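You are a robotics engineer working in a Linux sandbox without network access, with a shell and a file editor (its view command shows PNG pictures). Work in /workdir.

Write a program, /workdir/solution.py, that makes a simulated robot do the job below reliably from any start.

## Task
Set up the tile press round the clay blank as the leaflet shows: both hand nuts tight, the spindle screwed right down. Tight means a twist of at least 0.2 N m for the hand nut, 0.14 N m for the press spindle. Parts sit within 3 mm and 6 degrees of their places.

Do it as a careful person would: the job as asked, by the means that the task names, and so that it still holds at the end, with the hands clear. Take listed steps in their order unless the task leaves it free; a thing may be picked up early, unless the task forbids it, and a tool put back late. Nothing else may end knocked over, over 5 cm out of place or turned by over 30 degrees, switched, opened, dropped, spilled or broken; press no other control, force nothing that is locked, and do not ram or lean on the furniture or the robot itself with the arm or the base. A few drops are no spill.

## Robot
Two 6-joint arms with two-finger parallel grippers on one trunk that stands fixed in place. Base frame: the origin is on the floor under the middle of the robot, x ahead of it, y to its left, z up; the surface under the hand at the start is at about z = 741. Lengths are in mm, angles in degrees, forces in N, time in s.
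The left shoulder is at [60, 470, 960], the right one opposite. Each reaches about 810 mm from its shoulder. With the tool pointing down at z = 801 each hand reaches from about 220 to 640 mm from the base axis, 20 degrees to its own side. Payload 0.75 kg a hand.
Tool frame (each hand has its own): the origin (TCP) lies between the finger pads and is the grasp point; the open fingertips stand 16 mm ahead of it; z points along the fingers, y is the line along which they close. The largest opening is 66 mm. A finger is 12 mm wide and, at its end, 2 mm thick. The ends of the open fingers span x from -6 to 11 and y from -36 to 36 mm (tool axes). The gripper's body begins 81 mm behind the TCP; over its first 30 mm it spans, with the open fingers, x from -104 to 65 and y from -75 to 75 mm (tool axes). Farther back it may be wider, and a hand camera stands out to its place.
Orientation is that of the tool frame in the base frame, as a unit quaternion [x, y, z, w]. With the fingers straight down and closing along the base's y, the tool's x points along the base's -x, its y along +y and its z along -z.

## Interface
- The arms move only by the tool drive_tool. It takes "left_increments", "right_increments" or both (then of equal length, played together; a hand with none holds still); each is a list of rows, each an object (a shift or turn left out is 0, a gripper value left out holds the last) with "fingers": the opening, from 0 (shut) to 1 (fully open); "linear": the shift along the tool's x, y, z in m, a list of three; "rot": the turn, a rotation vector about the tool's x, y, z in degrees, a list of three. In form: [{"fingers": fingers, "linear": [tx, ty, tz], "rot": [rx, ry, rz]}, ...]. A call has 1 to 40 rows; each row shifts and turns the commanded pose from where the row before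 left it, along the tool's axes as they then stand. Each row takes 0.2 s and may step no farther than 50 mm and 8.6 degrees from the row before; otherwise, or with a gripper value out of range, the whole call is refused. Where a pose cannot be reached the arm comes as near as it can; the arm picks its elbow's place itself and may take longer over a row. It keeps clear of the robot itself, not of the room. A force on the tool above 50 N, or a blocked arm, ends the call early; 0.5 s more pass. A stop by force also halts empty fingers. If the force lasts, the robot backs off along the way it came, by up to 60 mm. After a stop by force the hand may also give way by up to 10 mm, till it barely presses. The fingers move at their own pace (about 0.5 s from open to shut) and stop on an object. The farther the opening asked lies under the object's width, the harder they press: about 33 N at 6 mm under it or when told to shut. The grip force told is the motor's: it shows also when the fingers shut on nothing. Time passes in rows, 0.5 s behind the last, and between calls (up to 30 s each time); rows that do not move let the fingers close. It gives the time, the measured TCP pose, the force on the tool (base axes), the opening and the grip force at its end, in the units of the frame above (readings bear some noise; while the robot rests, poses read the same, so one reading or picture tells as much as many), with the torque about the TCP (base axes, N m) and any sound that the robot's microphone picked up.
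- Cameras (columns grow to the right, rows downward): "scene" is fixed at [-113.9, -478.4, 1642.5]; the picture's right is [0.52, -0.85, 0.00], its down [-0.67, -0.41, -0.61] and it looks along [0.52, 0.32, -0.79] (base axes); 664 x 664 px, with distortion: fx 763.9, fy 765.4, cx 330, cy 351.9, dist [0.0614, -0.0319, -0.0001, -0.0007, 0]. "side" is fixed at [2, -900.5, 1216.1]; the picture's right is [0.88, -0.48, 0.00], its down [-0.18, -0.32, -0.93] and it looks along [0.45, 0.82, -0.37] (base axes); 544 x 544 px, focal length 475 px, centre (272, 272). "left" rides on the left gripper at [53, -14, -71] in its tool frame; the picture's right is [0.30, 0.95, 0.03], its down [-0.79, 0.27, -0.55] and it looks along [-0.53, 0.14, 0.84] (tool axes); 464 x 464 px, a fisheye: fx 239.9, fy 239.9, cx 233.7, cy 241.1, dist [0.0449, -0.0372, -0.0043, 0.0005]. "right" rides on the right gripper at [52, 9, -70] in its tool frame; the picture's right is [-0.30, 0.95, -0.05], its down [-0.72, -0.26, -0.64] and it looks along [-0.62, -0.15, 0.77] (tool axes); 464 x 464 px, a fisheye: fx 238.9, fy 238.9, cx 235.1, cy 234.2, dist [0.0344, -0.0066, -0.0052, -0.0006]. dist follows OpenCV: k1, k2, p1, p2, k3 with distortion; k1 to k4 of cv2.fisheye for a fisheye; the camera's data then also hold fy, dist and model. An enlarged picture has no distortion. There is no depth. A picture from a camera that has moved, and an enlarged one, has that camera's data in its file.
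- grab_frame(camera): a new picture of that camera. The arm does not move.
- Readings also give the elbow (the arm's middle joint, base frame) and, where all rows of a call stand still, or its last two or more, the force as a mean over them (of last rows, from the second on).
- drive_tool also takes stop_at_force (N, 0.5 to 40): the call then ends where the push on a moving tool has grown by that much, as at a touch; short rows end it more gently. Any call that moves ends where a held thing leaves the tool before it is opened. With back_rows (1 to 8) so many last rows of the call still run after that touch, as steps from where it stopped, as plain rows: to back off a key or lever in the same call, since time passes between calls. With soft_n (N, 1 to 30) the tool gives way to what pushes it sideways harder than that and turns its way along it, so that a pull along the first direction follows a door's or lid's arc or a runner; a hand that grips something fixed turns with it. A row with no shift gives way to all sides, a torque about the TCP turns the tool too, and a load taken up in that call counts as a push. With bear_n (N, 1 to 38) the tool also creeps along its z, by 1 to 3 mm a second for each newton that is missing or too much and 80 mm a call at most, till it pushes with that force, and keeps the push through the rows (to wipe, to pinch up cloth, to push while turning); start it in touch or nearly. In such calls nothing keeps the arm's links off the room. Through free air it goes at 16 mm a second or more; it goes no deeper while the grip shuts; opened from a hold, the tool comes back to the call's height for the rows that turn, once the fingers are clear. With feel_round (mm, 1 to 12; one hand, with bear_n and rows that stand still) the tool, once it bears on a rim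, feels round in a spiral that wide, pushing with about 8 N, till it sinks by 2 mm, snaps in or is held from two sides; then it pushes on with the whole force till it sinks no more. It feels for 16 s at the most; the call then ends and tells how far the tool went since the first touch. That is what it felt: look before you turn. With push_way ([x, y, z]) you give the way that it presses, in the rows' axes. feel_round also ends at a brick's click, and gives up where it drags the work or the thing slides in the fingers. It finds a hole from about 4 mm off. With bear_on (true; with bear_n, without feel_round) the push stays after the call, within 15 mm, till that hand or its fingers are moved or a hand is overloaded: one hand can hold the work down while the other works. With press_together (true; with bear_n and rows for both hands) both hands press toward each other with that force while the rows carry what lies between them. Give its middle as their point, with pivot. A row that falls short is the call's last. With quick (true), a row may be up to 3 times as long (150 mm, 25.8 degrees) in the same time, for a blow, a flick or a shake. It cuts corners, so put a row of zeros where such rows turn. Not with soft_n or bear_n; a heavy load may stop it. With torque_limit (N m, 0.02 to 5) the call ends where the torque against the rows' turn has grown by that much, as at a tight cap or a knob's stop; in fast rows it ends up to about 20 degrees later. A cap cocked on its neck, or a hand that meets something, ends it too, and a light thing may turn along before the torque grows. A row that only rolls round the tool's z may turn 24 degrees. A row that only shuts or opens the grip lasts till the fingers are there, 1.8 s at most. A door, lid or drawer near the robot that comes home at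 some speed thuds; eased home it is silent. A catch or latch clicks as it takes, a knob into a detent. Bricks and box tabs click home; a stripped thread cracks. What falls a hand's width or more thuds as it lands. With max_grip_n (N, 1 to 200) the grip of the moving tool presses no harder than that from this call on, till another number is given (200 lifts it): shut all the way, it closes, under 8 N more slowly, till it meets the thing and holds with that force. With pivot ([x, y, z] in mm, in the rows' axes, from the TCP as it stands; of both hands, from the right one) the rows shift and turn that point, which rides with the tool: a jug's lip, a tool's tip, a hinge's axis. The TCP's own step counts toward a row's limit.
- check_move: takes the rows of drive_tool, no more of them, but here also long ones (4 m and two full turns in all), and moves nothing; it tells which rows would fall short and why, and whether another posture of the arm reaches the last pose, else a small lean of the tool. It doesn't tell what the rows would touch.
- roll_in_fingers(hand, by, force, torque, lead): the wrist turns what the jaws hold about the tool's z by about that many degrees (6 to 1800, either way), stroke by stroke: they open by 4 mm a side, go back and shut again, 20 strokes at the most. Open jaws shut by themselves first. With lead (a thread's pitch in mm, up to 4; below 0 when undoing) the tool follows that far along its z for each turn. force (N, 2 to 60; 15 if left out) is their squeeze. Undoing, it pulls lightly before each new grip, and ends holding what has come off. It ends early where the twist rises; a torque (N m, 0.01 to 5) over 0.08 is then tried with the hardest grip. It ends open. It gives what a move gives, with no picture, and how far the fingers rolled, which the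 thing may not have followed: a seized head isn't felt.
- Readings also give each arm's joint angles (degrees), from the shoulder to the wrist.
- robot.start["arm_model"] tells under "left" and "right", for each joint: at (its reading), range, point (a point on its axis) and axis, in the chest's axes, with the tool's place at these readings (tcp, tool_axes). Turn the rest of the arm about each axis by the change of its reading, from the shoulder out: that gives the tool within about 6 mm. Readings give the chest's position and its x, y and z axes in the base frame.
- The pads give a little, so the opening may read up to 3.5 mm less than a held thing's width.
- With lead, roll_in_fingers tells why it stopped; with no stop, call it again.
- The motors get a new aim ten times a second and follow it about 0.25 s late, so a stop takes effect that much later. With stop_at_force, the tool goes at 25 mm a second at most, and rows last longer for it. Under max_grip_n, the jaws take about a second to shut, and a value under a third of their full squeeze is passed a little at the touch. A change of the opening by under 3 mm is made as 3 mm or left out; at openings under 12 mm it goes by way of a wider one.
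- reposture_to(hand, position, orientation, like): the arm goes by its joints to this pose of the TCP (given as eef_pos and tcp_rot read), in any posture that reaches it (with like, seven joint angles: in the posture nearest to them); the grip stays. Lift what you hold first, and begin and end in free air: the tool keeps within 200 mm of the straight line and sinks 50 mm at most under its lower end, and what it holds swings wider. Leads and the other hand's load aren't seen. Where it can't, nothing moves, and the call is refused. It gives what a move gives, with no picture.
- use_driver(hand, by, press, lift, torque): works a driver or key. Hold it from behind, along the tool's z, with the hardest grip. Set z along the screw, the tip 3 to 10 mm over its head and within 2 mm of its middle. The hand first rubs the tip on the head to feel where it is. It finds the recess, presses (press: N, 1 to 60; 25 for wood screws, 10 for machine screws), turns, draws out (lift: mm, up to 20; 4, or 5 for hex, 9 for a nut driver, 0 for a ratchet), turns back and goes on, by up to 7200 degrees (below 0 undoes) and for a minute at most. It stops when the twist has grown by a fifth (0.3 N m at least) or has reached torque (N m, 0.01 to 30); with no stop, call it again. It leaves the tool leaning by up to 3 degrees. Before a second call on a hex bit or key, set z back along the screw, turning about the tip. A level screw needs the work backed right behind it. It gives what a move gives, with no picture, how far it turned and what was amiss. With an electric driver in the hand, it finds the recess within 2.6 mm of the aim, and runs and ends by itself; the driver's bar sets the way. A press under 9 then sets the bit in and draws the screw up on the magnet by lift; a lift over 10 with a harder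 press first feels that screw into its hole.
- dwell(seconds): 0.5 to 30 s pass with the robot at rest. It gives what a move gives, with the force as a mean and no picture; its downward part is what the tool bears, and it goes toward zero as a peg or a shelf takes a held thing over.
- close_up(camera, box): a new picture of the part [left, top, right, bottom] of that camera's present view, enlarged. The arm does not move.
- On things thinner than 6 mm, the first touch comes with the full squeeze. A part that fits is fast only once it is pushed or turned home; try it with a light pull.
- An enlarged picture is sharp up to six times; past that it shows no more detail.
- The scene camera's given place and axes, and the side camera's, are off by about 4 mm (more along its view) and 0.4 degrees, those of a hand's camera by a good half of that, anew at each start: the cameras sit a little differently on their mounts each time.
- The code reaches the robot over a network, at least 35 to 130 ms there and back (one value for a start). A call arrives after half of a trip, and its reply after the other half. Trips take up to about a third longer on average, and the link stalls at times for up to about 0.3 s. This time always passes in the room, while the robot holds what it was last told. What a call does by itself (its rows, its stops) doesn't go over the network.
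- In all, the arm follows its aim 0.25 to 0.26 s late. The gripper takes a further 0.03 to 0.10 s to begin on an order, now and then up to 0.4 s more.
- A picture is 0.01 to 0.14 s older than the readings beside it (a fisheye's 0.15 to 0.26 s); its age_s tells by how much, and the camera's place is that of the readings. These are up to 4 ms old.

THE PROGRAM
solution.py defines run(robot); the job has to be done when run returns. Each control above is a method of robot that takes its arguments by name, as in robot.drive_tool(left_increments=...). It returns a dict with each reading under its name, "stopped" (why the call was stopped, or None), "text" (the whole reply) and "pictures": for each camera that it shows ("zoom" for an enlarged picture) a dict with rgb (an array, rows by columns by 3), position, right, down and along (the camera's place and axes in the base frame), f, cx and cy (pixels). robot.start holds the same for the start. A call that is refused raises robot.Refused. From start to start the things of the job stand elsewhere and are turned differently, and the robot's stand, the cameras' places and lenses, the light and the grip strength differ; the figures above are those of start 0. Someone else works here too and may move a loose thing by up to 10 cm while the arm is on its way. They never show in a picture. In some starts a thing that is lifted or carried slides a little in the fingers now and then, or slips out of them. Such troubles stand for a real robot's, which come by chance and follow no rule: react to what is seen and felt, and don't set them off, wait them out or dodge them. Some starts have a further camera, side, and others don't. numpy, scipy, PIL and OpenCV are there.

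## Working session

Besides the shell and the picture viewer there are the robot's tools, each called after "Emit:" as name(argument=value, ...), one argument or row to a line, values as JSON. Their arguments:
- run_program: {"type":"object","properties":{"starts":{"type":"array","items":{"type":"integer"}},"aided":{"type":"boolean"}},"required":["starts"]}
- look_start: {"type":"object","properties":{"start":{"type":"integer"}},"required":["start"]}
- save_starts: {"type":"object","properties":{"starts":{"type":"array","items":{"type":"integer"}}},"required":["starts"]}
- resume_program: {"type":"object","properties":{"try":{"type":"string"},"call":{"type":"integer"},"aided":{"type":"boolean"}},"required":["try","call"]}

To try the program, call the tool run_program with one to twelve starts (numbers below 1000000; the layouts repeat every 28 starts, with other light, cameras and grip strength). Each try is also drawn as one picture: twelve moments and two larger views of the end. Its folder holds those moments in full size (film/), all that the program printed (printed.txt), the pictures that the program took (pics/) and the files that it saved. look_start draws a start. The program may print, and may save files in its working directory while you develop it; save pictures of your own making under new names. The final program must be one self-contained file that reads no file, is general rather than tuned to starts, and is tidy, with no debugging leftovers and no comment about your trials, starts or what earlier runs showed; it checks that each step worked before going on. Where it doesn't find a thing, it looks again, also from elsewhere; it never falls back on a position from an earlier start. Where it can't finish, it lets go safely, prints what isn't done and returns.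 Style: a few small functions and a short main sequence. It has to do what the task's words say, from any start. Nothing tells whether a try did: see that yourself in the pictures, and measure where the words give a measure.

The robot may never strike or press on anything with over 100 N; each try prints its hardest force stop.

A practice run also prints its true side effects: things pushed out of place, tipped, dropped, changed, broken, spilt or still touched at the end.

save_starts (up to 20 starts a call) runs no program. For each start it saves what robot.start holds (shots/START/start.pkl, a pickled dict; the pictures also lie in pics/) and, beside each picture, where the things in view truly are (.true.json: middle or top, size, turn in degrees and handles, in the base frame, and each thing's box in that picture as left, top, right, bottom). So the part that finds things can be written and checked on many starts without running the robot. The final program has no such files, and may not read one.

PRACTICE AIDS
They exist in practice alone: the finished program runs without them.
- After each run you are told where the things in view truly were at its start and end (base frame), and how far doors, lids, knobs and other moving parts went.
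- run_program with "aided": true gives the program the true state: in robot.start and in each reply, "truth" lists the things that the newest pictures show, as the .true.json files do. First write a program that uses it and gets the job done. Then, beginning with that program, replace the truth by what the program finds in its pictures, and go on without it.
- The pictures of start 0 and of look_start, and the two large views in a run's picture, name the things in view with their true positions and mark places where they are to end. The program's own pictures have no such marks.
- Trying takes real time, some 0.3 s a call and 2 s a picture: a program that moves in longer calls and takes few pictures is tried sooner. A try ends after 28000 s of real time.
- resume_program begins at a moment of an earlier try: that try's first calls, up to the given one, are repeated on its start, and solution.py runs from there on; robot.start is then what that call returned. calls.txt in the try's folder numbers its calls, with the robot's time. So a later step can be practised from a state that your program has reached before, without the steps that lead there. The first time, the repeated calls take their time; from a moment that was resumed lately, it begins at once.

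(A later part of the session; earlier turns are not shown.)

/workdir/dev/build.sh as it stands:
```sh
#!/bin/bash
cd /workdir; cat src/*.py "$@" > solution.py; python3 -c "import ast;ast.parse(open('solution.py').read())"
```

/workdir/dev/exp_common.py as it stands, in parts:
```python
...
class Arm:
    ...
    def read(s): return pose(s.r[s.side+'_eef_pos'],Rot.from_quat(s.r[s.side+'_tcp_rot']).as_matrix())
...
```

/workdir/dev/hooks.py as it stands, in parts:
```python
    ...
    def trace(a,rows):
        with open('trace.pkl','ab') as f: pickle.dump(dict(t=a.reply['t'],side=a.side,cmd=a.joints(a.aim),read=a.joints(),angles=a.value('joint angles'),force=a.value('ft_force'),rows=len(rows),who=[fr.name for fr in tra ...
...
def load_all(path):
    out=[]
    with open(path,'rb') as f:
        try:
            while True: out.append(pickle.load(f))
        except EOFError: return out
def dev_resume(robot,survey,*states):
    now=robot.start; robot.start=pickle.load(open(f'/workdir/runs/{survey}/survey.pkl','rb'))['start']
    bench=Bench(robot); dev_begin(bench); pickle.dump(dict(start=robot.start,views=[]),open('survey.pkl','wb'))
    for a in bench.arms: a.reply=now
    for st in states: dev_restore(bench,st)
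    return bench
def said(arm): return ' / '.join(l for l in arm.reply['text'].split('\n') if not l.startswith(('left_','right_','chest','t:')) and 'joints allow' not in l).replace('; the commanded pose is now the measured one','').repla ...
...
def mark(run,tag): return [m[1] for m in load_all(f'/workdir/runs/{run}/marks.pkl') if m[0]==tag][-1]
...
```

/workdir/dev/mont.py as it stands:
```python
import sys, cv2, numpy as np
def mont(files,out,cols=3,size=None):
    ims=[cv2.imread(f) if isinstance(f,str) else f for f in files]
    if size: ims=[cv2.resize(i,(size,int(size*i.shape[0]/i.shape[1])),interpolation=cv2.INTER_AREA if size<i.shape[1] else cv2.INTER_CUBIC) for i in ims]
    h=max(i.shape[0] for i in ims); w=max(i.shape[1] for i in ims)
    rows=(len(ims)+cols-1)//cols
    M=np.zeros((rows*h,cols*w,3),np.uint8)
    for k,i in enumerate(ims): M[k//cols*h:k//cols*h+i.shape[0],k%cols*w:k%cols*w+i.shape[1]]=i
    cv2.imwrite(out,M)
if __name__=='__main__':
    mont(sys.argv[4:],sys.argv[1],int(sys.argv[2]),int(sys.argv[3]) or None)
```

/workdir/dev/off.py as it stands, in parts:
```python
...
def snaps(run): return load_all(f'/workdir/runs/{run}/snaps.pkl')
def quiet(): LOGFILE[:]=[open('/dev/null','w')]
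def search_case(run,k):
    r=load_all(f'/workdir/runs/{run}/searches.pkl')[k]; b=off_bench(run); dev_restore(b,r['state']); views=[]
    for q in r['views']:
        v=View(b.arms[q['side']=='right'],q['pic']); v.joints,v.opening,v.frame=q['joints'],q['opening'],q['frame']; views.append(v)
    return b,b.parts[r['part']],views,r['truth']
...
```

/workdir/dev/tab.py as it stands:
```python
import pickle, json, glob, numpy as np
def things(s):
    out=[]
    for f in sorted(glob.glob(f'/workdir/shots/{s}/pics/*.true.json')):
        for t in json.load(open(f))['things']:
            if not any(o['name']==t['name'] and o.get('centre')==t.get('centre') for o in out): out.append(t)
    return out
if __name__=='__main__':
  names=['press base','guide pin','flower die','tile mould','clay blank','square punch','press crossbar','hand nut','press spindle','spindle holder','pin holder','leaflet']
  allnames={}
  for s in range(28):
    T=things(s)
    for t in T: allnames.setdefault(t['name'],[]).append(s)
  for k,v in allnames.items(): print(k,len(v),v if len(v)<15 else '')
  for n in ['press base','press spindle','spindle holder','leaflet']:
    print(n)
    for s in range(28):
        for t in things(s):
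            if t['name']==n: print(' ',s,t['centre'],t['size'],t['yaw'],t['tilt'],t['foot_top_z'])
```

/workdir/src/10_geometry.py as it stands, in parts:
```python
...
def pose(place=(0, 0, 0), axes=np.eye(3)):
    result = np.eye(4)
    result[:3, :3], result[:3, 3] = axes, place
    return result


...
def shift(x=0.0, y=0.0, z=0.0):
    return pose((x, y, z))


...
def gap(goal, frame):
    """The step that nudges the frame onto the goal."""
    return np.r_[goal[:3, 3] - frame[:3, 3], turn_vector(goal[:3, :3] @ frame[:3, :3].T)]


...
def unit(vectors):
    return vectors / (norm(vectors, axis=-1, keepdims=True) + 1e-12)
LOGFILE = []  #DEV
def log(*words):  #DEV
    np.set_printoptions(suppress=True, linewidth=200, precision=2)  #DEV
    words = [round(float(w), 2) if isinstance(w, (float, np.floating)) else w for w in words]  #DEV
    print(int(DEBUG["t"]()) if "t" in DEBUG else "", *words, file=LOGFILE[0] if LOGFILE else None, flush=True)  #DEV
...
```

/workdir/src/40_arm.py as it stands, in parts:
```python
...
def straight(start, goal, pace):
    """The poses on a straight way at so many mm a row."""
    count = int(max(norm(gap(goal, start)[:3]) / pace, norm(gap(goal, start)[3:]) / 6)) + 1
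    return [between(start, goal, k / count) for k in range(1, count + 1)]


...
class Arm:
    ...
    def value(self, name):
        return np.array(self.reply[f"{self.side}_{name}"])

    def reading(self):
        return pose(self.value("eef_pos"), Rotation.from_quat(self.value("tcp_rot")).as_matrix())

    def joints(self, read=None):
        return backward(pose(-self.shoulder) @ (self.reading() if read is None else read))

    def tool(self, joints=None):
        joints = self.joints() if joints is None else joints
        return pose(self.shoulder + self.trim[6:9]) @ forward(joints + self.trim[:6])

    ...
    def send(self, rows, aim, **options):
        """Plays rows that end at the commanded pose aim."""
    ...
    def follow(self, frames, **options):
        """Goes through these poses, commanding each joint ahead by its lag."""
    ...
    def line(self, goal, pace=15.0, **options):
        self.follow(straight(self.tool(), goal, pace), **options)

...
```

Emit:
run_program(
  starts=[100,101,102,103,104,115,117,107],
)

```text
start 100: the program ran to its end; ended at 1195 s after 727 calls; force stops 0; side effects: none; picture: runs/030_start100/film.png
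truly, at the start (base frame, mm): press base middle [571.0, -123.0, 799.0], turned 16.0 degrees; guide pin middle [397.0, 25.0, 765.0], turned -57.0 degrees; guide pin middle [380.0, -10.0, 765.0], turned 168.0 degrees; flower die middle [619.0, 83.0, 744.0], turned -142.0 degrees; tile mould middle [381.0, 194.0, 747.0], turned -102.0 degrees; clay blank middle [479.0, 177.0, 743.0], turned -119.0 degrees; square punch middle [356.0, -371.0, 751.0], turned 128.0 degrees; press crossbar middle [414.0, -145.0, 747.0], turned -82.0 degrees; hand nut middle [335.0, -311.0, 746.0], turned -116.0 degrees; hand nut middle [394.0, -318.0, 746.0], turned 23.0 degrees; press spindle middle [488.0, -357.0, 753.0], turned -104.0 degrees; pin holder middle [388.0, 8.0, 747.0], turned -115.0 degrees; spindle holder middle [589.0, -380.0, 757.0], turned -39.0 degrees
truly, at the end (base frame, mm): press base middle [448.0, -184.0, 799.0], turned -43.0 degrees; guide pin middle [475.0, -208.0, 768.0], turned -167.0 degrees; guide pin middle [420.0, -158.0, 768.0], turned -121.0 degrees; flower die middle [447.0, -183.0, 766.0], turned 137.0 degrees; tile mould middle [448.0, -183.0, 778.0], turned -43.0 degrees; clay blank middle [447.0, -182.0, 777.0], turned -131.0 degrees; square punch middle [449.0, -182.0, 796.0], turned 47.0 degrees; press crossbar middle [448.0, -183.0, 842.0], turned -43.0 degrees; hand nut middle [501.0, -234.0, 856.0], turned -92.0 degrees; hand nut middle [394.0, -134.0, 856.0], turned 176.0 degrees; press spindle middle [448.0, -183.0, 850.0], turned 179.0 degrees; folded orange t-shirt middle [557.0, 443.0, 767.0]; folded orange t-shirt middle [548.0, 441.0, 747.0]
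Trying again, as the die is not where it was.
The press is set up.

start 101: the program ran to its end; ended at 432 s after 241 calls; force stops 0; side effects: none; picture: runs/030_start101/film.png
truly, at the start (base frame, mm): press base middle [528.0, 11.0, 808.0], turned -89.0 degrees; guide pin middle [357.0, 281.0, 773.0], turned 95.0 degrees; guide pin middle [336.0, 248.0, 773.0], turned 105.0 degrees; flower die middle [477.0, 179.0, 752.0], turned -76.0 degrees; tile mould middle [616.0, 307.0, 755.0], turned 30.0 degrees; clay blank middle [404.0, -152.0, 751.0], turned 91.0 degrees; square punch middle [286.0, -224.0, 759.0], turned 94.0 degrees; press crossbar middle [357.0, 18.0, 755.0], turned -80.0 degrees; hand nut middle [313.0, -165.0, 753.0], turned -66.0 degrees; hand nut middle [426.0, 404.0, 753.0], turned -116.0 degrees; press spindle middle [460.0, -269.0, 761.0], turned -60.0 degrees; pin holder middle [346.0, 264.0, 755.0], turned -122.0 degrees; spindle holder middle [520.0, -198.0, 765.0], turned 46.0 degrees
truly, at the end (base frame, mm): press base middle [468.0, 257.0, 808.0], turned -85.0 degrees; guide pin middle [465.0, 295.0, 776.0], turned -51.0 degrees; guide pin middle [472.0, 219.0, 776.0], turned 174.0 degrees; flower die middle [535.0, 260.0, 763.0], turned -86.0 degrees; tile mould middle [616.0, 307.0, 755.0], turned 30.0 degrees; clay blank middle [404.0, -152.0, 751.0], turned 91.0 degrees; square punch middle [286.0, -224.0, 759.0], turned 94.0 degrees; press crossbar middle [357.0, 18.0, 755.0], turned -80.0 degrees; hand nut middle [313.0, -165.0, 753.0], turned -66.0 degrees; hand nut middle [426.0, 404.0, 753.0], turned -116.0 degrees; press spindle middle [460.0, -269.0, 761.0], turned -60.0 degrees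; folded orange t-shirt middle [414.0, 606.0, 775.0]; folded orange t-shirt middle [410.0, 599.0, 755.0]; pin holder middle [345.0, 265.0, 755.0], turned -123.0 degrees
Trying again, as the left arm was stopped: stopped in row 21 (left hand): the held thing left the tool; the commanded pose is now the measured one.
Given up, as the die is not to be found lying so that it can be used. Not done: die, mould, clay, punch, crossbar, nut, nut, spindle.

start 102: the program ran to its end; ended at 740 s after 424 calls; force stops 0; side effects: none; picture: runs/030_start102/film.png
truly, at the start (base frame, mm): press base middle [565.0, -4.0, 796.0], turned 130.0 degrees; guide pin middle [463.0, 126.0, 763.0], turned 115.0 degrees; guide pin middle [438.0, 98.0, 763.0], turned 44.0 degrees; flower die middle [356.0, 274.0, 743.0], turned 84.0 degrees; tile mould middle [511.0, 253.0, 746.0], turned -65.0 degrees; clay blank middle [465.0, 341.0, 742.0], turned 80.0 degrees; square punch middle [337.0, 3.0, 750.0], turned 25.0 degrees; press crossbar middle [411.0, -36.0, 746.0], turned 88.0 degrees; hand nut middle [370.0, -171.0, 744.0], turned -81.0 degrees; hand nut middle [323.0, -184.0, 744.0], turned -34.0 degrees; press spindle middle [497.0, -278.0, 752.0], turned -45.0 degrees; spindle holder middle [549.0, -230.0, 770.0], turned 130.0 degrees; pin holder middle [451.0, 112.0, 746.0], turned -133.0 degrees
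truly, at the end (base frame, mm): press base middle [544.0, 136.0, 796.0], turned 99.0 degrees; guide pin middle [463.0, 126.0, 763.0], turned 115.0 degrees; guide pin middle [438.0, 98.0, 763.0], turned 44.0 degrees; flower die middle [356.0, 274.0, 743.0], turned 84.0 degrees; tile mould middle [352.0, 122.0, 746.0], turned 61.0 degrees; clay blank middle [440.0, 272.0, 742.0], turned -135.0 degrees; square punch middle [337.0, 3.0, 750.0], turned 25.0 degrees; press crossbar middle [411.0, -36.0, 746.0], turned 88.0 degrees; hand nut middle [370.0, -171.0, 744.0], turned -81.0 degrees; hand nut middle [323.0, -184.0, 744.0], turned -34.0 degrees; press spindle middle [497.0, -278.0, 752.0], turned -45.0 degrees; folded orange t-shirt middle [398.0, 581.0, 767.0]; folded orange t-shirt middle [393.0, 574.0, 747.0]
Given up, as the base does not come within reach. Not done: pin, pin, die, mould, clay, punch, crossbar, nut, nut, spindle.

start 103: the program ran to its end; ended at 1093 s after 647 calls; force stops 0; side effects: none; picture: runs/030_start103/film.png
truly, at the start (base frame, mm): press base middle [430.0, -3.0, 793.0], turned -87.0 degrees; guide pin middle [381.0, 230.0, 759.0], turned 30.0 degrees; guide pin middle [390.0, 192.0, 759.0], turned -161.0 degrees; flower die middle [570.0, 61.0, 738.0], turned 3.0 degrees; tile mould middle [533.0, 188.0, 742.0], turned -48.0 degrees; clay blank middle [262.0, 156.0, 737.0], turned -65.0 degrees; square punch middle [540.0, -63.0, 746.0], turned -134.0 degrees; press crossbar middle [347.0, -69.0, 741.0], turned 96.0 degrees; hand nut middle [319.0, -207.0, 740.0], turned 14.0 degrees; hand nut middle [263.0, -190.0, 740.0], turned 16.0 degrees; press spindle middle [526.0, -287.0, 747.0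], turned 137.0 degrees; pin holder middle [385.0, 211.0, 742.0], turned -77.0 degrees; spindle holder middle [561.0, -241.0, 751.0], turned -77.0 degrees
truly, at the end (base frame, mm): press base middle [354.0, -16.0, 793.0], turned -136.0 degrees; guide pin middle [327.0, -42.0, 762.0], turned 91.0 degrees; guide pin middle [380.0, 10.0, 762.0], turned 140.0 degrees; flower die middle [353.0, -17.0, 760.0], turned 44.0 degrees; tile mould middle [354.0, -16.0, 772.0], turned -136.0 degrees; clay blank middle [352.0, -16.0, 771.0], turned -47.0 degrees; square punch middle [354.0, -15.0, 790.0], turned -46.0 degrees; press crossbar middle [354.0, -15.0, 836.0], turned 44.0 degrees; hand nut middle [406.0, 35.0, 850.0], turned 121.0 degrees; hand nut middle [302.0, -67.0, 850.0], turned 119.0 degrees; press spindle middle [354.0, -15.0, 844.0], turned 136.0 degrees; folded orange t-shirt middle [367.0, 565.0, 761.0]; folded orange t-shirt middle [364.0, 557.0, 742.0]; pin holder middle [385.0, 211.0, 742.0], turned -77.0 degrees
Trying again, as the spindle did not stay where it was laid.
The press is set up.

start 104: the program ran to its end; ended at 1092 s after 639 calls; force stops 0; side effects: none; picture: runs/030_start104/film.png
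truly, at the start (base frame, mm): press base middle [454.0, 22.0, 806.0], turned 118.0 degrees; guide pin middle [372.0, 314.0, 773.0], turned -133.0 degrees; guide pin middle [378.0, 277.0, 773.0], turned -178.0 degrees; flower die middle [329.0, 400.0, 753.0], turned 26.0 degrees; tile mould middle [563.0, 355.0, 756.0], turned 67.0 degrees; clay blank middle [259.0, 323.0, 752.0], turned -87.0 degrees; square punch middle [590.0, 40.0, 760.0], turned -52.0 degrees; press crossbar middle [321.0, 17.0, 756.0], turned -87.0 degrees; hand nut middle [320.0, -113.0, 755.0], turned 80.0 degrees; hand nut middle [298.0, -179.0, 755.0], turned 9.0 degrees; press spindle middle [404.0, -147.0, 762.0], turned -104.0 degrees; spindle holder middle [538.0, -191.0, 766.0], turned -108.0 degrees; pin holder middle [375.0, 296.0, 756.0], turned -81.0 degrees
truly, at the end (base frame, mm): press base middle [391.0, 131.0, 806.0], turned 105.0 degrees; guide pin middle [382.0, 165.0, 776.0], turned 115.0 degrees; guide pin middle [400.0, 96.0, 776.0], turned -110.0 degrees; flower die middle [391.0, 130.0, 774.0], turned 104.0 degrees; tile mould middle [392.0, 130.0, 786.0], turned 104.0 degrees; clay blank middle [391.0, 131.0, 785.0], turned -165.0 degrees; square punch middle [393.0, 130.0, 804.0], turned 14.0 degrees; press crossbar middle [392.0, 131.0, 848.0], turned -75.0 degrees; hand nut middle [373.0, 200.0, 861.0], turned -87.0 degrees; hand nut middle [409.0, 62.0, 861.0], turned 5.0 degrees; press spindle middle [392.0, 131.0, 855.0], turned 42.0 degrees; folded orange t-shirt middle [446.0, 632.0, 777.0]; folded orange t-shirt middle [446.0, 623.0, 757.0]; pin holder middle [371.0, 297.0, 756.0], turned -81.0 degrees
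Trying again, as the left arm was stopped: stopped in row 8 (left hand): the held thing left the tool; the commanded pose is now the measured one.
The press is set up.

start 115: the program ran to its end; ended at 1146 s after 675 calls; force stops 0; side effects: none; picture: runs/030_start115/film.png
truly, at the start (base frame, mm): press base middle [555.0, -120.0, 795.0], turned -96.0 degrees; guide pin middle [291.0, 84.0, 762.0], turned -90.0 degrees; guide pin middle [291.0, 46.0, 762.0], turned -90.0 degrees; flower die middle [529.0, 296.0, 742.0], turned 129.0 degrees; tile mould middle [525.0, 63.0, 745.0], turned 100.0 degrees; clay blank middle [443.0, 156.0, 741.0], turned 9.0 degrees; square punch middle [375.0, -147.0, 749.0], turned -99.0 degrees; press crossbar middle [345.0, -21.0, 744.0], turned 169.0 degrees; hand nut middle [373.0, -309.0, 743.0], turned -158.0 degrees; hand nut middle [292.0, -273.0, 743.0], turned 108.0 degrees; press spindle middle [455.0, -322.0, 751.0], turned -103.0 degrees; spindle holder middle [538.0, -291.0, 754.0], turned -134.0 degrees; pin holder middle [291.0, 65.0, 745.0], turned -90.0 degrees
truly, at the end (base frame, mm): press base middle [404.0, -185.0, 795.0], turned -158.0 degrees; guide pin middle [372.0, -198.0, 765.0], turned 22.0 degrees; guide pin middle [439.0, -172.0, 765.0], turned -125.0 degrees; flower die middle [406.0, -185.0, 763.0], turned -158.0 degrees; tile mould middle [406.0, -185.0, 774.0], turned -159.0 degrees; clay blank middle [405.0, -185.0, 774.0], turned 22.0 degrees; square punch middle [406.0, -184.0, 793.0], turned 111.0 degrees; press crossbar middle [405.0, -185.0, 837.0], turned 22.0 degrees; hand nut middle [471.0, -158.0, 851.0], turned 46.0 degrees; hand nut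 middle [338.0, -211.0, 851.0], turned 45.0 degrees; press spindle middle [405.0, -185.0, 844.0], turned 178.0 degrees; folded orange t-shirt middle [436.0, 509.0, 765.0]; folded orange t-shirt middle [428.0, 507.0, 745.0]
Trying again, as the clay is not where it was.
The press is set up.

start 117: the program ran to its end; ended at 984 s after 588 calls; force stops 0; side effects: none; picture: runs/030_start117/film.png
truly, at the start (base frame, mm): press base middle [496.0, 100.0, 791.0], turned -155.0 degrees; guide pin middle [280.0, 278.0, 758.0], turned -81.0 degrees; guide pin middle [286.0, 240.0, 758.0], turned -81.0 degrees; flower die middle [551.0, 247.0, 737.0], turned -70.0 degrees; tile mould middle [411.0, 235.0, 740.0], turned 159.0 degrees; clay blank middle [364.0, 333.0, 736.0], turned -90.0 degrees; square punch middle [354.0, -100.0, 744.0], turned -172.0 degrees; press crossbar middle [314.0, 89.0, 740.0], turned 81.0 degrees; hand nut middle [408.0, -55.0, 738.0], turned -67.0 degrees; hand nut middle [423.0, -130.0, 738.0], turned 50.0 degrees; press spindle middle [588.0, -63.0, 746.0], turned -20.0 degrees; pin holder middle [283.0, 259.0, 740.0], turned -81.0 degrees; spindle holder middle [518.0, -111.0, 764.0], turned -43.0 degrees; leaflet middle [754.0, 188.0, 866.0], turned -87.0 degrees
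truly, at the end (base frame, mm): press base middle [369.0, 121.0, 791.0], turned -175.0 degrees; guide pin middle [333.0, 118.0, 761.0], turned -95.0 degrees; guide pin middle [406.0, 124.0, 761.0], turned 61.0 degrees; flower die middle [370.0, 121.0, 758.0], turned 5.0 degrees; tile mould middle [369.0, 120.0, 770.0], turned -175.0 degrees; clay blank middle [370.0, 121.0, 770.0], turned -175.0 degrees; square punch middle [370.0, 120.0, 789.0], turned 5.0 degrees; press crossbar middle [369.0, 120.0, 833.0], turned -175.0 degrees; hand nut middle [297.0, 115.0, 847.0], turned -60.0 degrees; hand nut middle [441.0, 128.0, 847.0], turned 73.0 degrees; press spindle middle [369.0, 120.0, 841.0], turned 173.0 degrees; folded orange t-shirt middle [400.0, 717.0, 760.0]; pin holder middle [282.0, 262.0, 740.0], turned -81.0 degrees; folded orange t-shirt middle [400.0, 708.0, 740.0]
Trying again, as the left arm was stopped: stopped in row 9 (left hand): the held thing left the tool; the commanded pose is now the measured one.
The press is set up.

start 107: the program ran to its end; ended at 1075 s after 631 calls; force stops 0; side effects: none; picture: runs/030_start107/film.png
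truly, at the start (base frame, mm): press base middle [429.0, 13.0, 790.0], turned -174.0 degrees; guide pin middle [347.0, 275.0, 757.0], turned -55.0 degrees; guide pin middle [329.0, 242.0, 757.0], turned 39.0 degrees; flower die middle [499.0, 134.0, 737.0], turned 170.0 degrees; tile mould middle [543.0, 247.0, 740.0], turned 55.0 degrees; clay blank middle [284.0, -209.0, 736.0], turned 50.0 degrees; square punch middle [391.0, -83.0, 744.0], turned -52.0 degrees; press crossbar middle [270.0, 50.0, 740.0], turned -103.0 degrees; hand nut middle [273.0, 310.0, 739.0], turned 105.0 degrees; hand nut middle [332.0, -258.0, 739.0], turned -44.0 degrees; press spindle middle [400.0, -293.0, 746.0], turned 154.0 degrees; pin holder middle [338.0, 258.0, 740.0], turned -119.0 degrees; spindle holder middle [448.0, -243.0, 750.0], turned -115.0 degrees
truly, at the end (base frame, mm): press base middle [396.0, 87.0, 790.0], turned -133.0 degrees; guide pin middle [421.0, 112.0, 760.0], turned 148.0 degrees; guide pin middle [372.0, 60.0, 760.0], turned 81.0 degrees; flower die middle [397.0, 86.0, 758.0], turned 47.0 degrees; tile mould middle [397.0, 85.0, 770.0], turned 47.0 degrees; clay blank middle [397.0, 86.0, 769.0], turned -134.0 degrees; square punch middle [397.0, 85.0, 787.0], turned -43.0 degrees; press crossbar middle [397.0, 86.0, 831.0], turned 47.0 degrees; hand nut middle [348.0, 36.0, 844.0], turned -61.0 degrees; hand nut middle [444.0, 138.0, 844.0], turned 136.0 degrees; press spindle middle [397.0, 86.0, 838.0], turned 69.0 degrees; folded orange t-shirt middle [472.0, 592.0, 761.0]; folded orange t-shirt middle [464.0, 589.0, 741.0]; pin holder middle [336.0, 260.0, 740.0], turned -118.0 degrees; spindle holder middle [448.0, -243.0, 750.0], turned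 -115.0 degrees
The press is set up.
```

```bash
cd /workdir && grep -vE "snap|lower" runs/030_start101/log.txt | grep -A14 "step 2 die" | cut -c1-170; echo; grep -E "drag|plan|TROUBLE|post|search" runs/030_start102/log.txt | cut -c1-150 | head -64
```

```text
307 MARK step 2 die
307 plan die 0.0 now 0.0 direct 0.0 arm 0 goal [459.27 257.08 765.04] lean 0.13 0.18 w 55.81
314 locate die 0.75 [ 0.09 -0.29 -0.16 -0.    0.04 -0.05]
317 locate die 0.71 [-0.19  0.41 -0.19  0.01 -0.02  0.01]
320 locate die 0.7 [-0.24  0.02  0.2   0.02  0.05 -0.17]
320 pick die off [-0.23  0.39  0.82 -0.17 -0.09  0.21]
322 gripped 54.9 55.81 32.5
329 TROUBLE the left arm was stopped: stopped in row 21 (left hand): the held thing left the tool; the commanded pose is now the measured one
346 search die 170 [ 0.    0.   19.78  0.21  0.18  0.  ]
418 search die 2000 [ 0.05  0.21 25.79  0.24  0.18  0.  ]
418 GIVEN UP Traceback (most recent call last):
  File "solution.py", line 1790, in run
    persist(assemble, bench, next(part for part in bench.all(kind) if part.place is None), *seat)
    ~~~~~~~^^^^^^^^^^^^^^^^^^^^^^^^^^^^^^^^^^^^^^^^^^^^^^^^^^^^^^^^^^^^^^^^^^^^^^^^^^^^^^^^^^^^^^
  File "solution.py", line 1475, in persist

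70 drags 5.95 [13, 13, 13]
70 plan mould 0.0 now 0.0 direct 0.0 arm 0 goal [350.   120.   736.34] lean 0.01 0.0 w 52.74
135 drags 4.95 [13, 13, 13]
135 drag grasp 1.15 0 lean 25.27 along 1.0 [ 66.5  115.18   0.  ]
154 post 16.3
165 dragged [41.77 73.28  0.17 -1.08  1.3  -6.57] 16.3 [-3.4  3.1  0.4]
180 search base 170 [0.27 0.74 0.59 0.74 0.59 0.74]
180 drag error [-12.69 -37.65   0.24  -0.23  -0.14   8.23] turn -35.52
180 drags 3.92 [12, 10, 6]
180 drag grasp 0.72 0 lean 20.17 along -1.0 [  0. 123.   0.]
201 post 16.7
208 dragged [-23.49  35.74   1.47  -0.94  -0.2   -8.54] 16.7 [-2.1  2.7 -1.5]
225 search base 170 [0.42 0.73 0.59 0.73 0.59 0.73]
225 drag error [ -9.13 -84.75  -0.    -0.4   -0.1    8.04] turn -6.41
225 drags 3.74 [13, 11]
225 plan clay 0.0 now 0.0 direct 0.0 arm 0 goal [440.   270.   736.34] lean 0.02 0.0 w 40.5
260 drags 3.13 [13, 13]
260 drag grasp 0.32 0 lean 10.24 along 1.0 [ 34.42 128.47   0.  ]
280 post 16.3
286 dragged [-7.34 20.43  0.77 -2.02  0.27 -6.11] 16.7 [-2.6  1.2  2.2]
300 search base 170 [0.54 0.74 0.73 0.74 0.73 0.74]
300 drag error [ -20.71 -105.43    0.02   -0.47   -0.27   13.81] turn -15.81
300 drags 3.09 [13, 13]
300 drag grasp 0.2 0 lean 10.45 along 1.0 [ 34.42 128.47   0.  ]
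318 post 16.3
324 dragged [-5.49 17.93  0.57 -2.01  0.05 -6.36] 16.7 [-3.5  2.6 -1.6]
338 search base 170 [0.46 0.72 0.69 0.72 0.69 0.72]
338 drag error [ -20.35 -108.45    0.27   -0.37   -0.28   12.71] turn -14.74
338 drags 3.32 [9, 13]
338 drag grasp 0.24 0 lean 10.46 along 1.0 [46.5  80.54  0.  ]
358 post 16.3
364 dragged [ 0.51 -0.4  -0.32 -1.15  1.54 -5.82] 16.7 [-1.7  1.7  4.9]
378 search base 170 [0.45 0.7  0.67 0.71 0.67 0.71]
378 drag error [-24.63 -77.49  -0.25  -0.38  -0.25  16.45] turn -16.52
378 drags 3.28 [13, 13]
378 drag grasp 0.18 0 lean 5.4 along 1.0 [ 34.42 128.47   0.  ]
397 post 16.3
403 dragged [-5.79 14.49  0.34 -1.88 -0.02 -6.24] 16.7 [-5.1  3.3 -2.2]
417 search base 170 [0.39 0.74 0.55 0.73 0.55 0.73]
417 drag error [ -21.01 -112.1    -0.23   -0.3    -0.25   12.59] turn -13.61
417 drags 3.57 [11, 13]
417 drag grasp 0.22 0 lean 10.39 along 0.99 [56.5  97.86  0.  ]
435 post 16.3
441 dragged [ 0.9  -0.44 -0.37 -1.37  2.   -5.52] 16.7 [-3.7  1.3  3.9]
455 search base 170 [0.25 0.71 0.56 0.67 0.56 0.67]
455 drag error [-31.22 -95.79  -0.31  -0.22  -0.1   18.55] turn -18.7
455 drags 3.51 [8, 13]
455 drag grasp 0.2 0 lean 10.23 along 0.99 [41.5  71.88  0.  ]
474 post 16.3
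479 dragged [ 0.9  -0.73 -0.58 -1.31  2.11 -5.64] 16.7 [-3.3  2.3  0.1]
494 search base 170 [0.41 0.7  0.67 0.7  0.67 0.7 ]
494 drag error [-22.32 -69.03  -0.7   -0.36  -0.19  14.66] turn -14.63
494 drags 3.57 [11, 13]
494 drag grasp 0.23 0 lean 10.39 along 0.99 [56.5  97.86  0.  ]
512 post 16.3
518 dragged [ 0.92 -0.52 -0.38 -1.17  2.17 -5.38] 16.7 [-2.7  1.8  6.4]
532 search base 170 [0.33 0.72 0.66 0.68 0.66 0.68]
532 drag error [-31.54 -95.79  -0.25  -0.31  -0.1   18.65] turn -18.65
532 drags 3.5 [8, 13]
532 drag grasp 0.2 0 lean 10.29 along 0.99 [41.5  71.88  0.  ]
550 post 16.3
556 dragged [ 0.71 -0.65 -0.36 -1.26  1.98 -5.26] 16.7 [-3.8  1.9  1.6]
570 search base 170 [0.48 0.71 0.74 0.7  0.74 0.7 ]
570 drag error [-22.09 -69.22  -0.56  -0.41  -0.24  14.75] turn -14.64
```

```bash
cd /workdir && cat > /tmp/v.py <<'E'
exec(open('/workdir/dev/off.py').read()); quiet()
ims=[]
for run,kind,j in (('030_start101','die',0),('030_start102','base',-1)):
    S=load_all(f'/workdir/runs/{run}/searches.pkl')
    k=[i for i,q in enumerate(S) if q['state']['parts'][q['part']][0]==kind][j]
    b,p,views,truth=search_case(run,k); print(run,k)
    for v in views[:2]: ims.append(cv2.resize(v.rgb[...,::-1],None,fx=1.5,fy=1.5))
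cv2.imwrite('/tmp/m.png',np.vstack([np.hstack(ims[:2]),np.hstack(ims[2:])]))
E
python3 /tmp/v.py
```

```text
030_start101 2
030_start102 13
```

View /tmp/m.png

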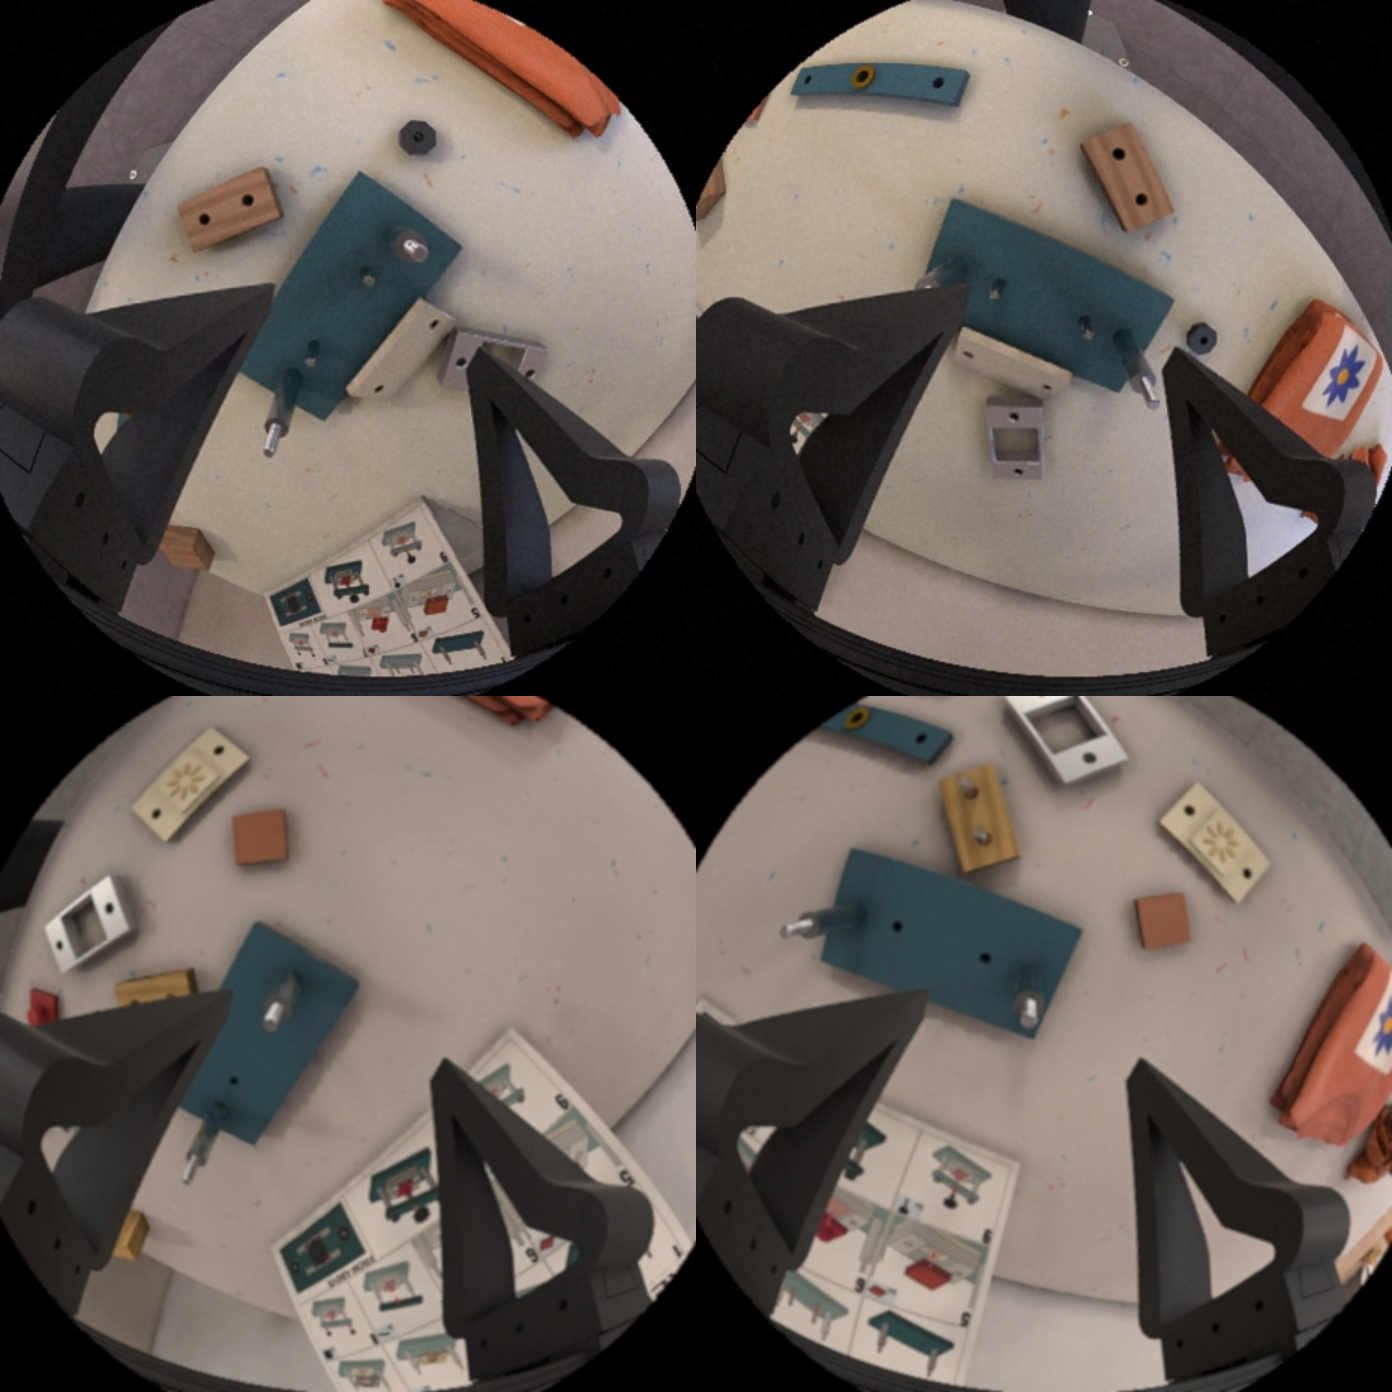

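```bash
cd /workdir && head -3 runs/030_start102/calls.txt | cut -c1-200; awk '{print}' runs/030_start102/calls.txt | grep -E " (15[3-9]|16[0-7]|35[7-9]|36[0-6])\.[0-9]" | cut -c1-220; python3 - <<'E'
exec(open('/workdir/dev/off.py').read())
T=load_all('/workdir/runs/030_start102/trace.pkl')
for b in T:
    if 153<b['t']<167 or 200<b['t']<210 or 279<b['t']<288 or 357<b['t']<366: print(round(b['t'],1),b['who'][-3:],b['rows'],b['read']-b['cmd'],b['force'],b['tip'])
E
grep -h -B2 "dragged" runs/02[5-9]*/log.txt runs/030*/log.txt | grep -E "dragged" | wc -l; python3 - <<'E'
import glob,re,numpy as np
for f in sorted(glob.glob('/workdir/runs/02[4-9]*/log.txt')+glob.glob('/workdir/runs/030*/log.txt')):
    t=open(f).read()
    P=[np.hypot(*map(float,m.split()[:2])) for m in re.findall(r'drag grasp.*\[(.*)\]',t)]
    D=[np.hypot(*map(float,m.split()[:2])) for m in re.findall(r'dragged \[(.*?)\]',t)]
    print(f.split('/')[-2],' '.join(f'{d:.0f}/{p:.0f}' for d,p in zip(D,P)),end=' | ')
E
```

```text
1 3.4 s drive_tool
2 5.8 s drive_tool
3 6.8 s dwell
78 153.6 s dwell
79 153.6 s grab_frame
80 154.6 s drive_tool
81 157.2 s drive_tool
82 162.1 s drive_tool
83 165.5 s drive_tool
84 166.3 s drive_tool
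85 167.7 s drive_tool
194 357.7 s dwell
195 357.8 s grab_frame
196 358.7 s drive_tool
197 360.8 s drive_tool
198 364.5 s drive_tool
199 365.2 s drive_tool
200 366.6 s drive_tool
154.6 ['persist', 'drag_base', 'grip'] 1 [-0.1  -0.27 -0.41  0.14  0.41 -0.17] [-3.5  2.7  1.7] [525.96  40.11 767.2 ]
157.2 ['persist', 'drag_base', 'follow'] 10 [-3.55  2.13 -1.14  0.27 -0.29 -1.71] [  9.6 -17.7  -8.7] [525.19  42.99 767.45]
162.1 ['persist', 'drag_base', 'follow'] 22 [-6.55  1.84 -0.57 -0.95  0.41 -0.74] [ -1.  -15.   -1.6] [549.12  86.69 766.05]
166.3 ['drag_base', 'line', 'follow'] 1 [-0.11 -0.37  0.27  0.1  -0.14 -0.11] [-2.2  0.5  3.7] [567.22 112.84 767.27]
201.9 ['persist', 'drag_base', 'grip'] 1 [-0.12 -0.4  -0.02 -0.13  0.05  0.21] [-3.6  2.1  2.3] [567.72 117.86 766.65]
204.5 ['persist', 'drag_base', 'follow'] 10 [-3.08  2.   -1.21 -0.49 -0.59  0.5 ] [ 14.7 -17.3  -8.5] [555.1  123.56 767.44]
209.6 ['drag_base', 'line', 'follow'] 1 [-0.16  1.45 -0.27  0.25  0.26 -0.25] [ 4.  -2.2 -7.3] [544.08 151.97 768.18]
280.4 ['persist', 'drag_base', 'grip'] 1 [-0.08 -0.26 -0.34  0.11  0.26 -0.39] [-0.7  0.1  6.3] [545.51 151.39 764.74]
283.0 ['persist', 'drag_base', 'follow'] 10 [-3.74  1.72 -0.75 -0.51 -1.   -1.49] [ 13.9 -17.2  -7.6] [541.44 153.78 765.29]
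287.3 ['drag_base', 'line', 'follow'] 1 [-0.16  1.43 -0.25  0.25  0.22 -0.24] [ 0.1  0.1 -0.7] [538.11 171.41 765.52]
358.7 ['persist', 'drag_base', 'grip'] 1 [-0.05 -0.3  -0.31  0.13  0.14  0.05] [-1.8  1.2  8.9] [538.81 185.84 764.02]
360.8 ['persist', 'drag_base', 'follow'] 7 [-2.91 -0.34  0.21 -0.18  0.29 -1.21] [-6.4 -2.3  2.2] [538.9  185.56 763.84]
365.2 ['drag_base', 'line', 'follow'] 1 [-0.07 -0.43  0.36 -0.06 -0.18  0.12] [-3.3  1.6  2.7] [538.82 185.34 763.7 ]
78
024_start14  | 024_start22  | 024_start27  | 024_start4  | 024_start50  | 024_start55  | 025_start1 122/123 | 025_start10 129/133 106/113 | 025_start13 131/133 118/123 | 025_start21 99/103 100/103 | 025_start3 136/133 122/123 | 025_start5  | 025_start6 37/43 132/133 | 025_start8 64/63 39/43 136/133 | 026_start11 127/133 | 026_start14  | 026_start15  | 026_start16  | 026_start17 128/133 131/133 | 026_start19  | 026_start20 132/133 | 026_start25 125/133 | 027_start14 43/43 | 027_start15 116/123 91/103 | 027_start16 93/103 125/133 | 027_start19 93/133 105/113 | 027_start22  | 027_start23 125/133 | 027_start24 136/133 101/133 31/33 | 027_start25 124/133 133/133 69/73 | 028_start14 43/43 | 028_start16 102/113 125/133 | 028_start27  | 028_start3 134/133 122/123 | 028_start5 124/133 | 028_start6 35/43 127/133 | 029_start28 106/113 123/123 | 029_start30 121/123 | 029_start31 110/133 132/133 | 029_start33 124/123 | 029_start35 125/133 124/123 | 029_start37 112/113 107/113 | 029_start44 108/113 126/133 | 030_start100 106/113 124/133 | 030_start101 133/133 133/133 | 030_start102 84/133 43/123 22/133 19/133 1/93 16/133 1/113 1/83 1/113 1/83 1/113 1/83 1/113 1/83 | 030_start103 119/133 | 030_start104 83/133 54/63 | 030_start107 125/133 | 030_start115 93/133 125/133 | 030_start117 134/133 | 
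```

```bash
cd /workdir && cat dev/x_drag.py | head -30; cat > dev/x_pull.py <<'E'

def run(robot):
    bench=dev_resume(robot,'030_start102',mark('030_start102','survey'),[s for s in load_all('/workdir/runs/030_start102/snaps.pkl') if s['state']['t']<358.5][-1]['state'])
    arm=bench.arms[0]; LOGFILE[:]=[]
    pull=np.array([46.5,80.5,0]); start=aim=arm.tool()
    for share in np.arange(.1,1.3,.1):
        before,aim=aim,pose(pull*share)@start
        try: arm.follow(straight(before,aim,4))
        except Stopped as s: log('STOP',s); break
        finally: log(share,gap(arm.tool(),start)[:3],arm.value('ft_force'),(arm.joints()-arm.joints(arm.aim)),said(arm)[:200])
    for k in range(3):
        way=arm.tool()[:3,:3].T@unit(unit(pull)+Z*0.0)
        try: arm.send([{} for _ in range(20)],arm.aim,bear_n=38,push_way=way.tolist())
        except Stopped as s: log('STOP',s)
        arm.aim=arm.reading(); log('bear',gap(arm.tool(),start)[:3],arm.value('ft_force'),said(arm)[:300])
E
dev/build.sh dev/hooks.py dev/x_pull.py
```

```text
def run(robot):
    bench=Bench(robot); dev_begin(bench)
    try:
        bench.survey(); dev_mark(bench,'survey')
        base=bench.base; x0=robot.start['truth'][0]['centre'][0]
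        t0=time.time(); grasps=base.grasps(bench.arms[0]); log('grasps',len(grasps[0]),time.time()-t0)
        moves={492:[(-50,45,0),(50,0,0),(-50,20,0)],594:[(-50,50,0),(40,-10,0),(-50,20,0)],518:[(-60,60,0),(30,0,0),(-40,30,0)]}[int(x0)]
        for k,mv in enumerate(moves):
            c=grasp_costs(bench,base,grasps,[base.frame])[0]; T=base.frame@grasps[0]
            along=abs(T[:,:3,1]@unit(np.array(mv,float)))
            c=c+(along if k<2 else -along)*.4; c[1]+=1
            i,g=np.unravel_index(c.argmin(),c.shape); arm=bench.arms[i]; G=grasps[0][g]
            log('grasp',arm.side,c[i,g],'lean',180-tilt(T[g]),'along',along[g])
            arm.grip(34); bench.travel(arm,shift(z=100)@base.frame@G); bench.locate(arm.look(),base)
            arm.lower(base.frame@G); bench.locate(arm.look(),base,0); log('at',gap(base.frame@G,arm.tool())); arm.steer(base.frame@G,TIP[:3,3],.8)
            log('grip',arm.grip(0)); dev_truth(bench,arm,'base'); start=arm.tool()
            for j in range(1,4):
                try: arm.line(pose(np.array(mv)*j/3+unit(np.array(mv,float))*10)@start,5)
                except Stopped as e: log(e)
                log('pull',gap(arm.tool(),start),arm.value('ft_force'),arm.value('opening')); dev_truth(bench,arm,'base')
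                bench.locate(arm.look(),base,25); log('   post in tool',apply(inv(arm.tool())@base.frame,(G@TIP)[:3,3]))
            arm.line(arm.tool()); arm.grip(34); arm.line(shift(z=100)@arm.tool()); bench.locate(arm.look(),base)
        bench.travel(arm,arm.rest_pose())
    except Exception: log(traceback.format_exc()); print(traceback.format_exc()[-600:])
```

Emit:
resume_program(
  try="030_start102",
  call=196,
)

```text
start 102: the program ran to its end; ended at 379 s after 12 calls; force stops 0; side effects: press base is still touched; picture: runs/031_start102/film.png
truly, at the start (base frame, mm): press base middle [565.0, -4.0, 796.0], turned 130.0 degrees; guide pin middle [463.0, 126.0, 763.0], turned 115.0 degrees; guide pin middle [438.0, 98.0, 763.0], turned 44.0 degrees; flower die middle [356.0, 274.0, 743.0], turned 84.0 degrees; tile mould middle [511.0, 253.0, 746.0], turned -65.0 degrees; clay blank middle [465.0, 341.0, 742.0], turned 80.0 degrees; square punch middle [337.0, 3.0, 750.0], turned 25.0 degrees; press crossbar middle [411.0, -36.0, 746.0], turned 88.0 degrees; hand nut middle [370.0, -171.0, 744.0], turned -81.0 degrees; hand nut middle [323.0, -184.0, 744.0], turned -34.0 degrees; press spindle middle [497.0, -278.0, 752.0], turned -45.0 degrees; spindle holder middle [549.0, -230.0, 770.0], turned 130.0 degrees; pin holder middle [451.0, 112.0, 746.0], turned -133.0 degrees
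truly, at the end (base frame, mm): press base middle [551.0, 126.0, 796.0], turned 98.0 degrees; guide pin middle [463.0, 126.0, 763.0], turned 115.0 degrees; guide pin middle [438.0, 98.0, 763.0], turned 44.0 degrees; flower die middle [356.0, 274.0, 743.0], turned 84.0 degrees; tile mould middle [352.0, 122.0, 746.0], turned 61.0 degrees; clay blank middle [440.0, 272.0, 742.0], turned -135.0 degrees; square punch middle [337.0, 3.0, 750.0], turned 25.0 degrees; press crossbar middle [411.0, -36.0, 746.0], turned 88.0 degrees; hand nut middle [370.0, -171.0, 744.0], turned -81.0 degrees; hand nut middle [323.0, -184.0, 744.0], turned -34.0 degrees; press spindle middle [497.0, -278.0, 752.0], turned -45.0 degrees; pin holder middle [451.0, 112.0, 746.0], turned -133.0 degrees; leaflet middle [811.0, 102.0, 865.0], turned -87.0 degrees; folded orange t-shirt middle [393.0, 574.0, 747.0]; folded orange t-shirt middle [398.0, 581.0, 767.0]; spindle holder middle [549.0, -230.0, 770.0], turned 130.0 degrees
360 0.1 [ 0.09 -0.08 -0.02] [-5.  -0.4  8.6] [-1.05 -0.4  -0.18 -0.    0.08 -0.74] stops so far: 4
361 0.2 [ 0.07 -0.16 -0.05] [-1.7 -2.   5.6] [-1.97 -0.44 -0.09 -0.17 -0.31 -0.72] stops so far: 4
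362 0.3 [ 0.28 -0.21 -0.29] [-5.8 -2.9  7.6] [-2.89 -0.24  0.03 -0.23  0.19 -0.91] stops so far: 4
363 0.4 [ 0.24 -0.31 -0.21] [-4.6 -6.9 -6. ] [-3.78  1.29  0.56 -0.5  -0.07 -1.02] stops so far: 4
365 0.5 [ 0.44 -0.36 -0.36] [-9.5 -4.9  2.6] [-4.67 -0.38  0.33 -0.67  0.05 -1.37] stops so far: 4
366 0.6 [ 0.62 -0.33 -0.3 ] [-11.   -7.4   2. ] [-5.52 -0.53  0.63 -0.99 -0.14 -1.31] stops so far: 4
367 0.7 [ 0.83 -0.45 -0.56] [-15.8  -6.2   4.2] [-6.39 -0.3   0.18 -1.21  0.62 -1.24] stops so far: 4
368 0.8 [ 1.   -0.52 -0.61] [-15.7  -7.9   3.9] [-7.2  -0.49  0.6  -1.67  0.37 -1.07] stops so far: 4
369 STOP the left arm was stopped: stopped in row 3 (left hand): the arm was blocked; the commanded pose is now the measured one
369 0.9 [ 0.69 -0.49 -0.24] [-1.8  2.   3.1] [0. 0. 0. 0. 0. 0.] stops so far: 5 / row 3 (left hand): the arm was blocked
373 STOP the left arm was stopped: stopped in row 16 (left hand): the arm was blocked; the commanded pose is now the measured one
373 bear [ 0.82 -1.2  -0.67] [-2.   2.5  4.5] stops so far: 6 / row 16 (left hand): the arm was blocked
377 bear [ 4.15 -0.37 -1.52] [-15.7  -9.6   1. ] stops so far: 6
378 STOP the left arm was stopped: stopped in row 3 (left hand): the arm was blocked; the commanded pose is now the measured one
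378 bear [ 6.09  1.82 -1.42] [-2.   1.3 -0.8] stops so far: 7 / row 3 (left hand): the arm was blocked
```

```bash
cd /workdir && cat > dev/x_pull.py <<'E'

def run(robot):
    bench=dev_resume(robot,'030_start102',mark('030_start102','survey'),[s for s in load_all('/workdir/runs/030_start102/snaps.pkl') if s['state']['t']<358.5][-1]['state'])
    arm=bench.arms[0]; LOGFILE[:]=[]
    way=unit(np.array([46.5,80.5,0])); first=arm.tool()
    for lift in (20,35,50):
        start=aim=arm.tool()
        for d in (0,30,45,60,72):
            before,aim=aim,pose(way*d+Z*lift)@start
            try: arm.follow(straight(before,aim,4))
            except Stopped as s: log('STOP'); break
            finally: log(lift,d,gap(arm.tool(),start)[:3],arm.value('ft_force'),(arm.joints()-arm.joints(arm.aim))[:3])
        arm.line(shift(z=first[2,3]-arm.tool()[2,3])@arm.tool())
E
dev/build.sh dev/hooks.py dev/x_pull.py
```

```text
(no output)
```

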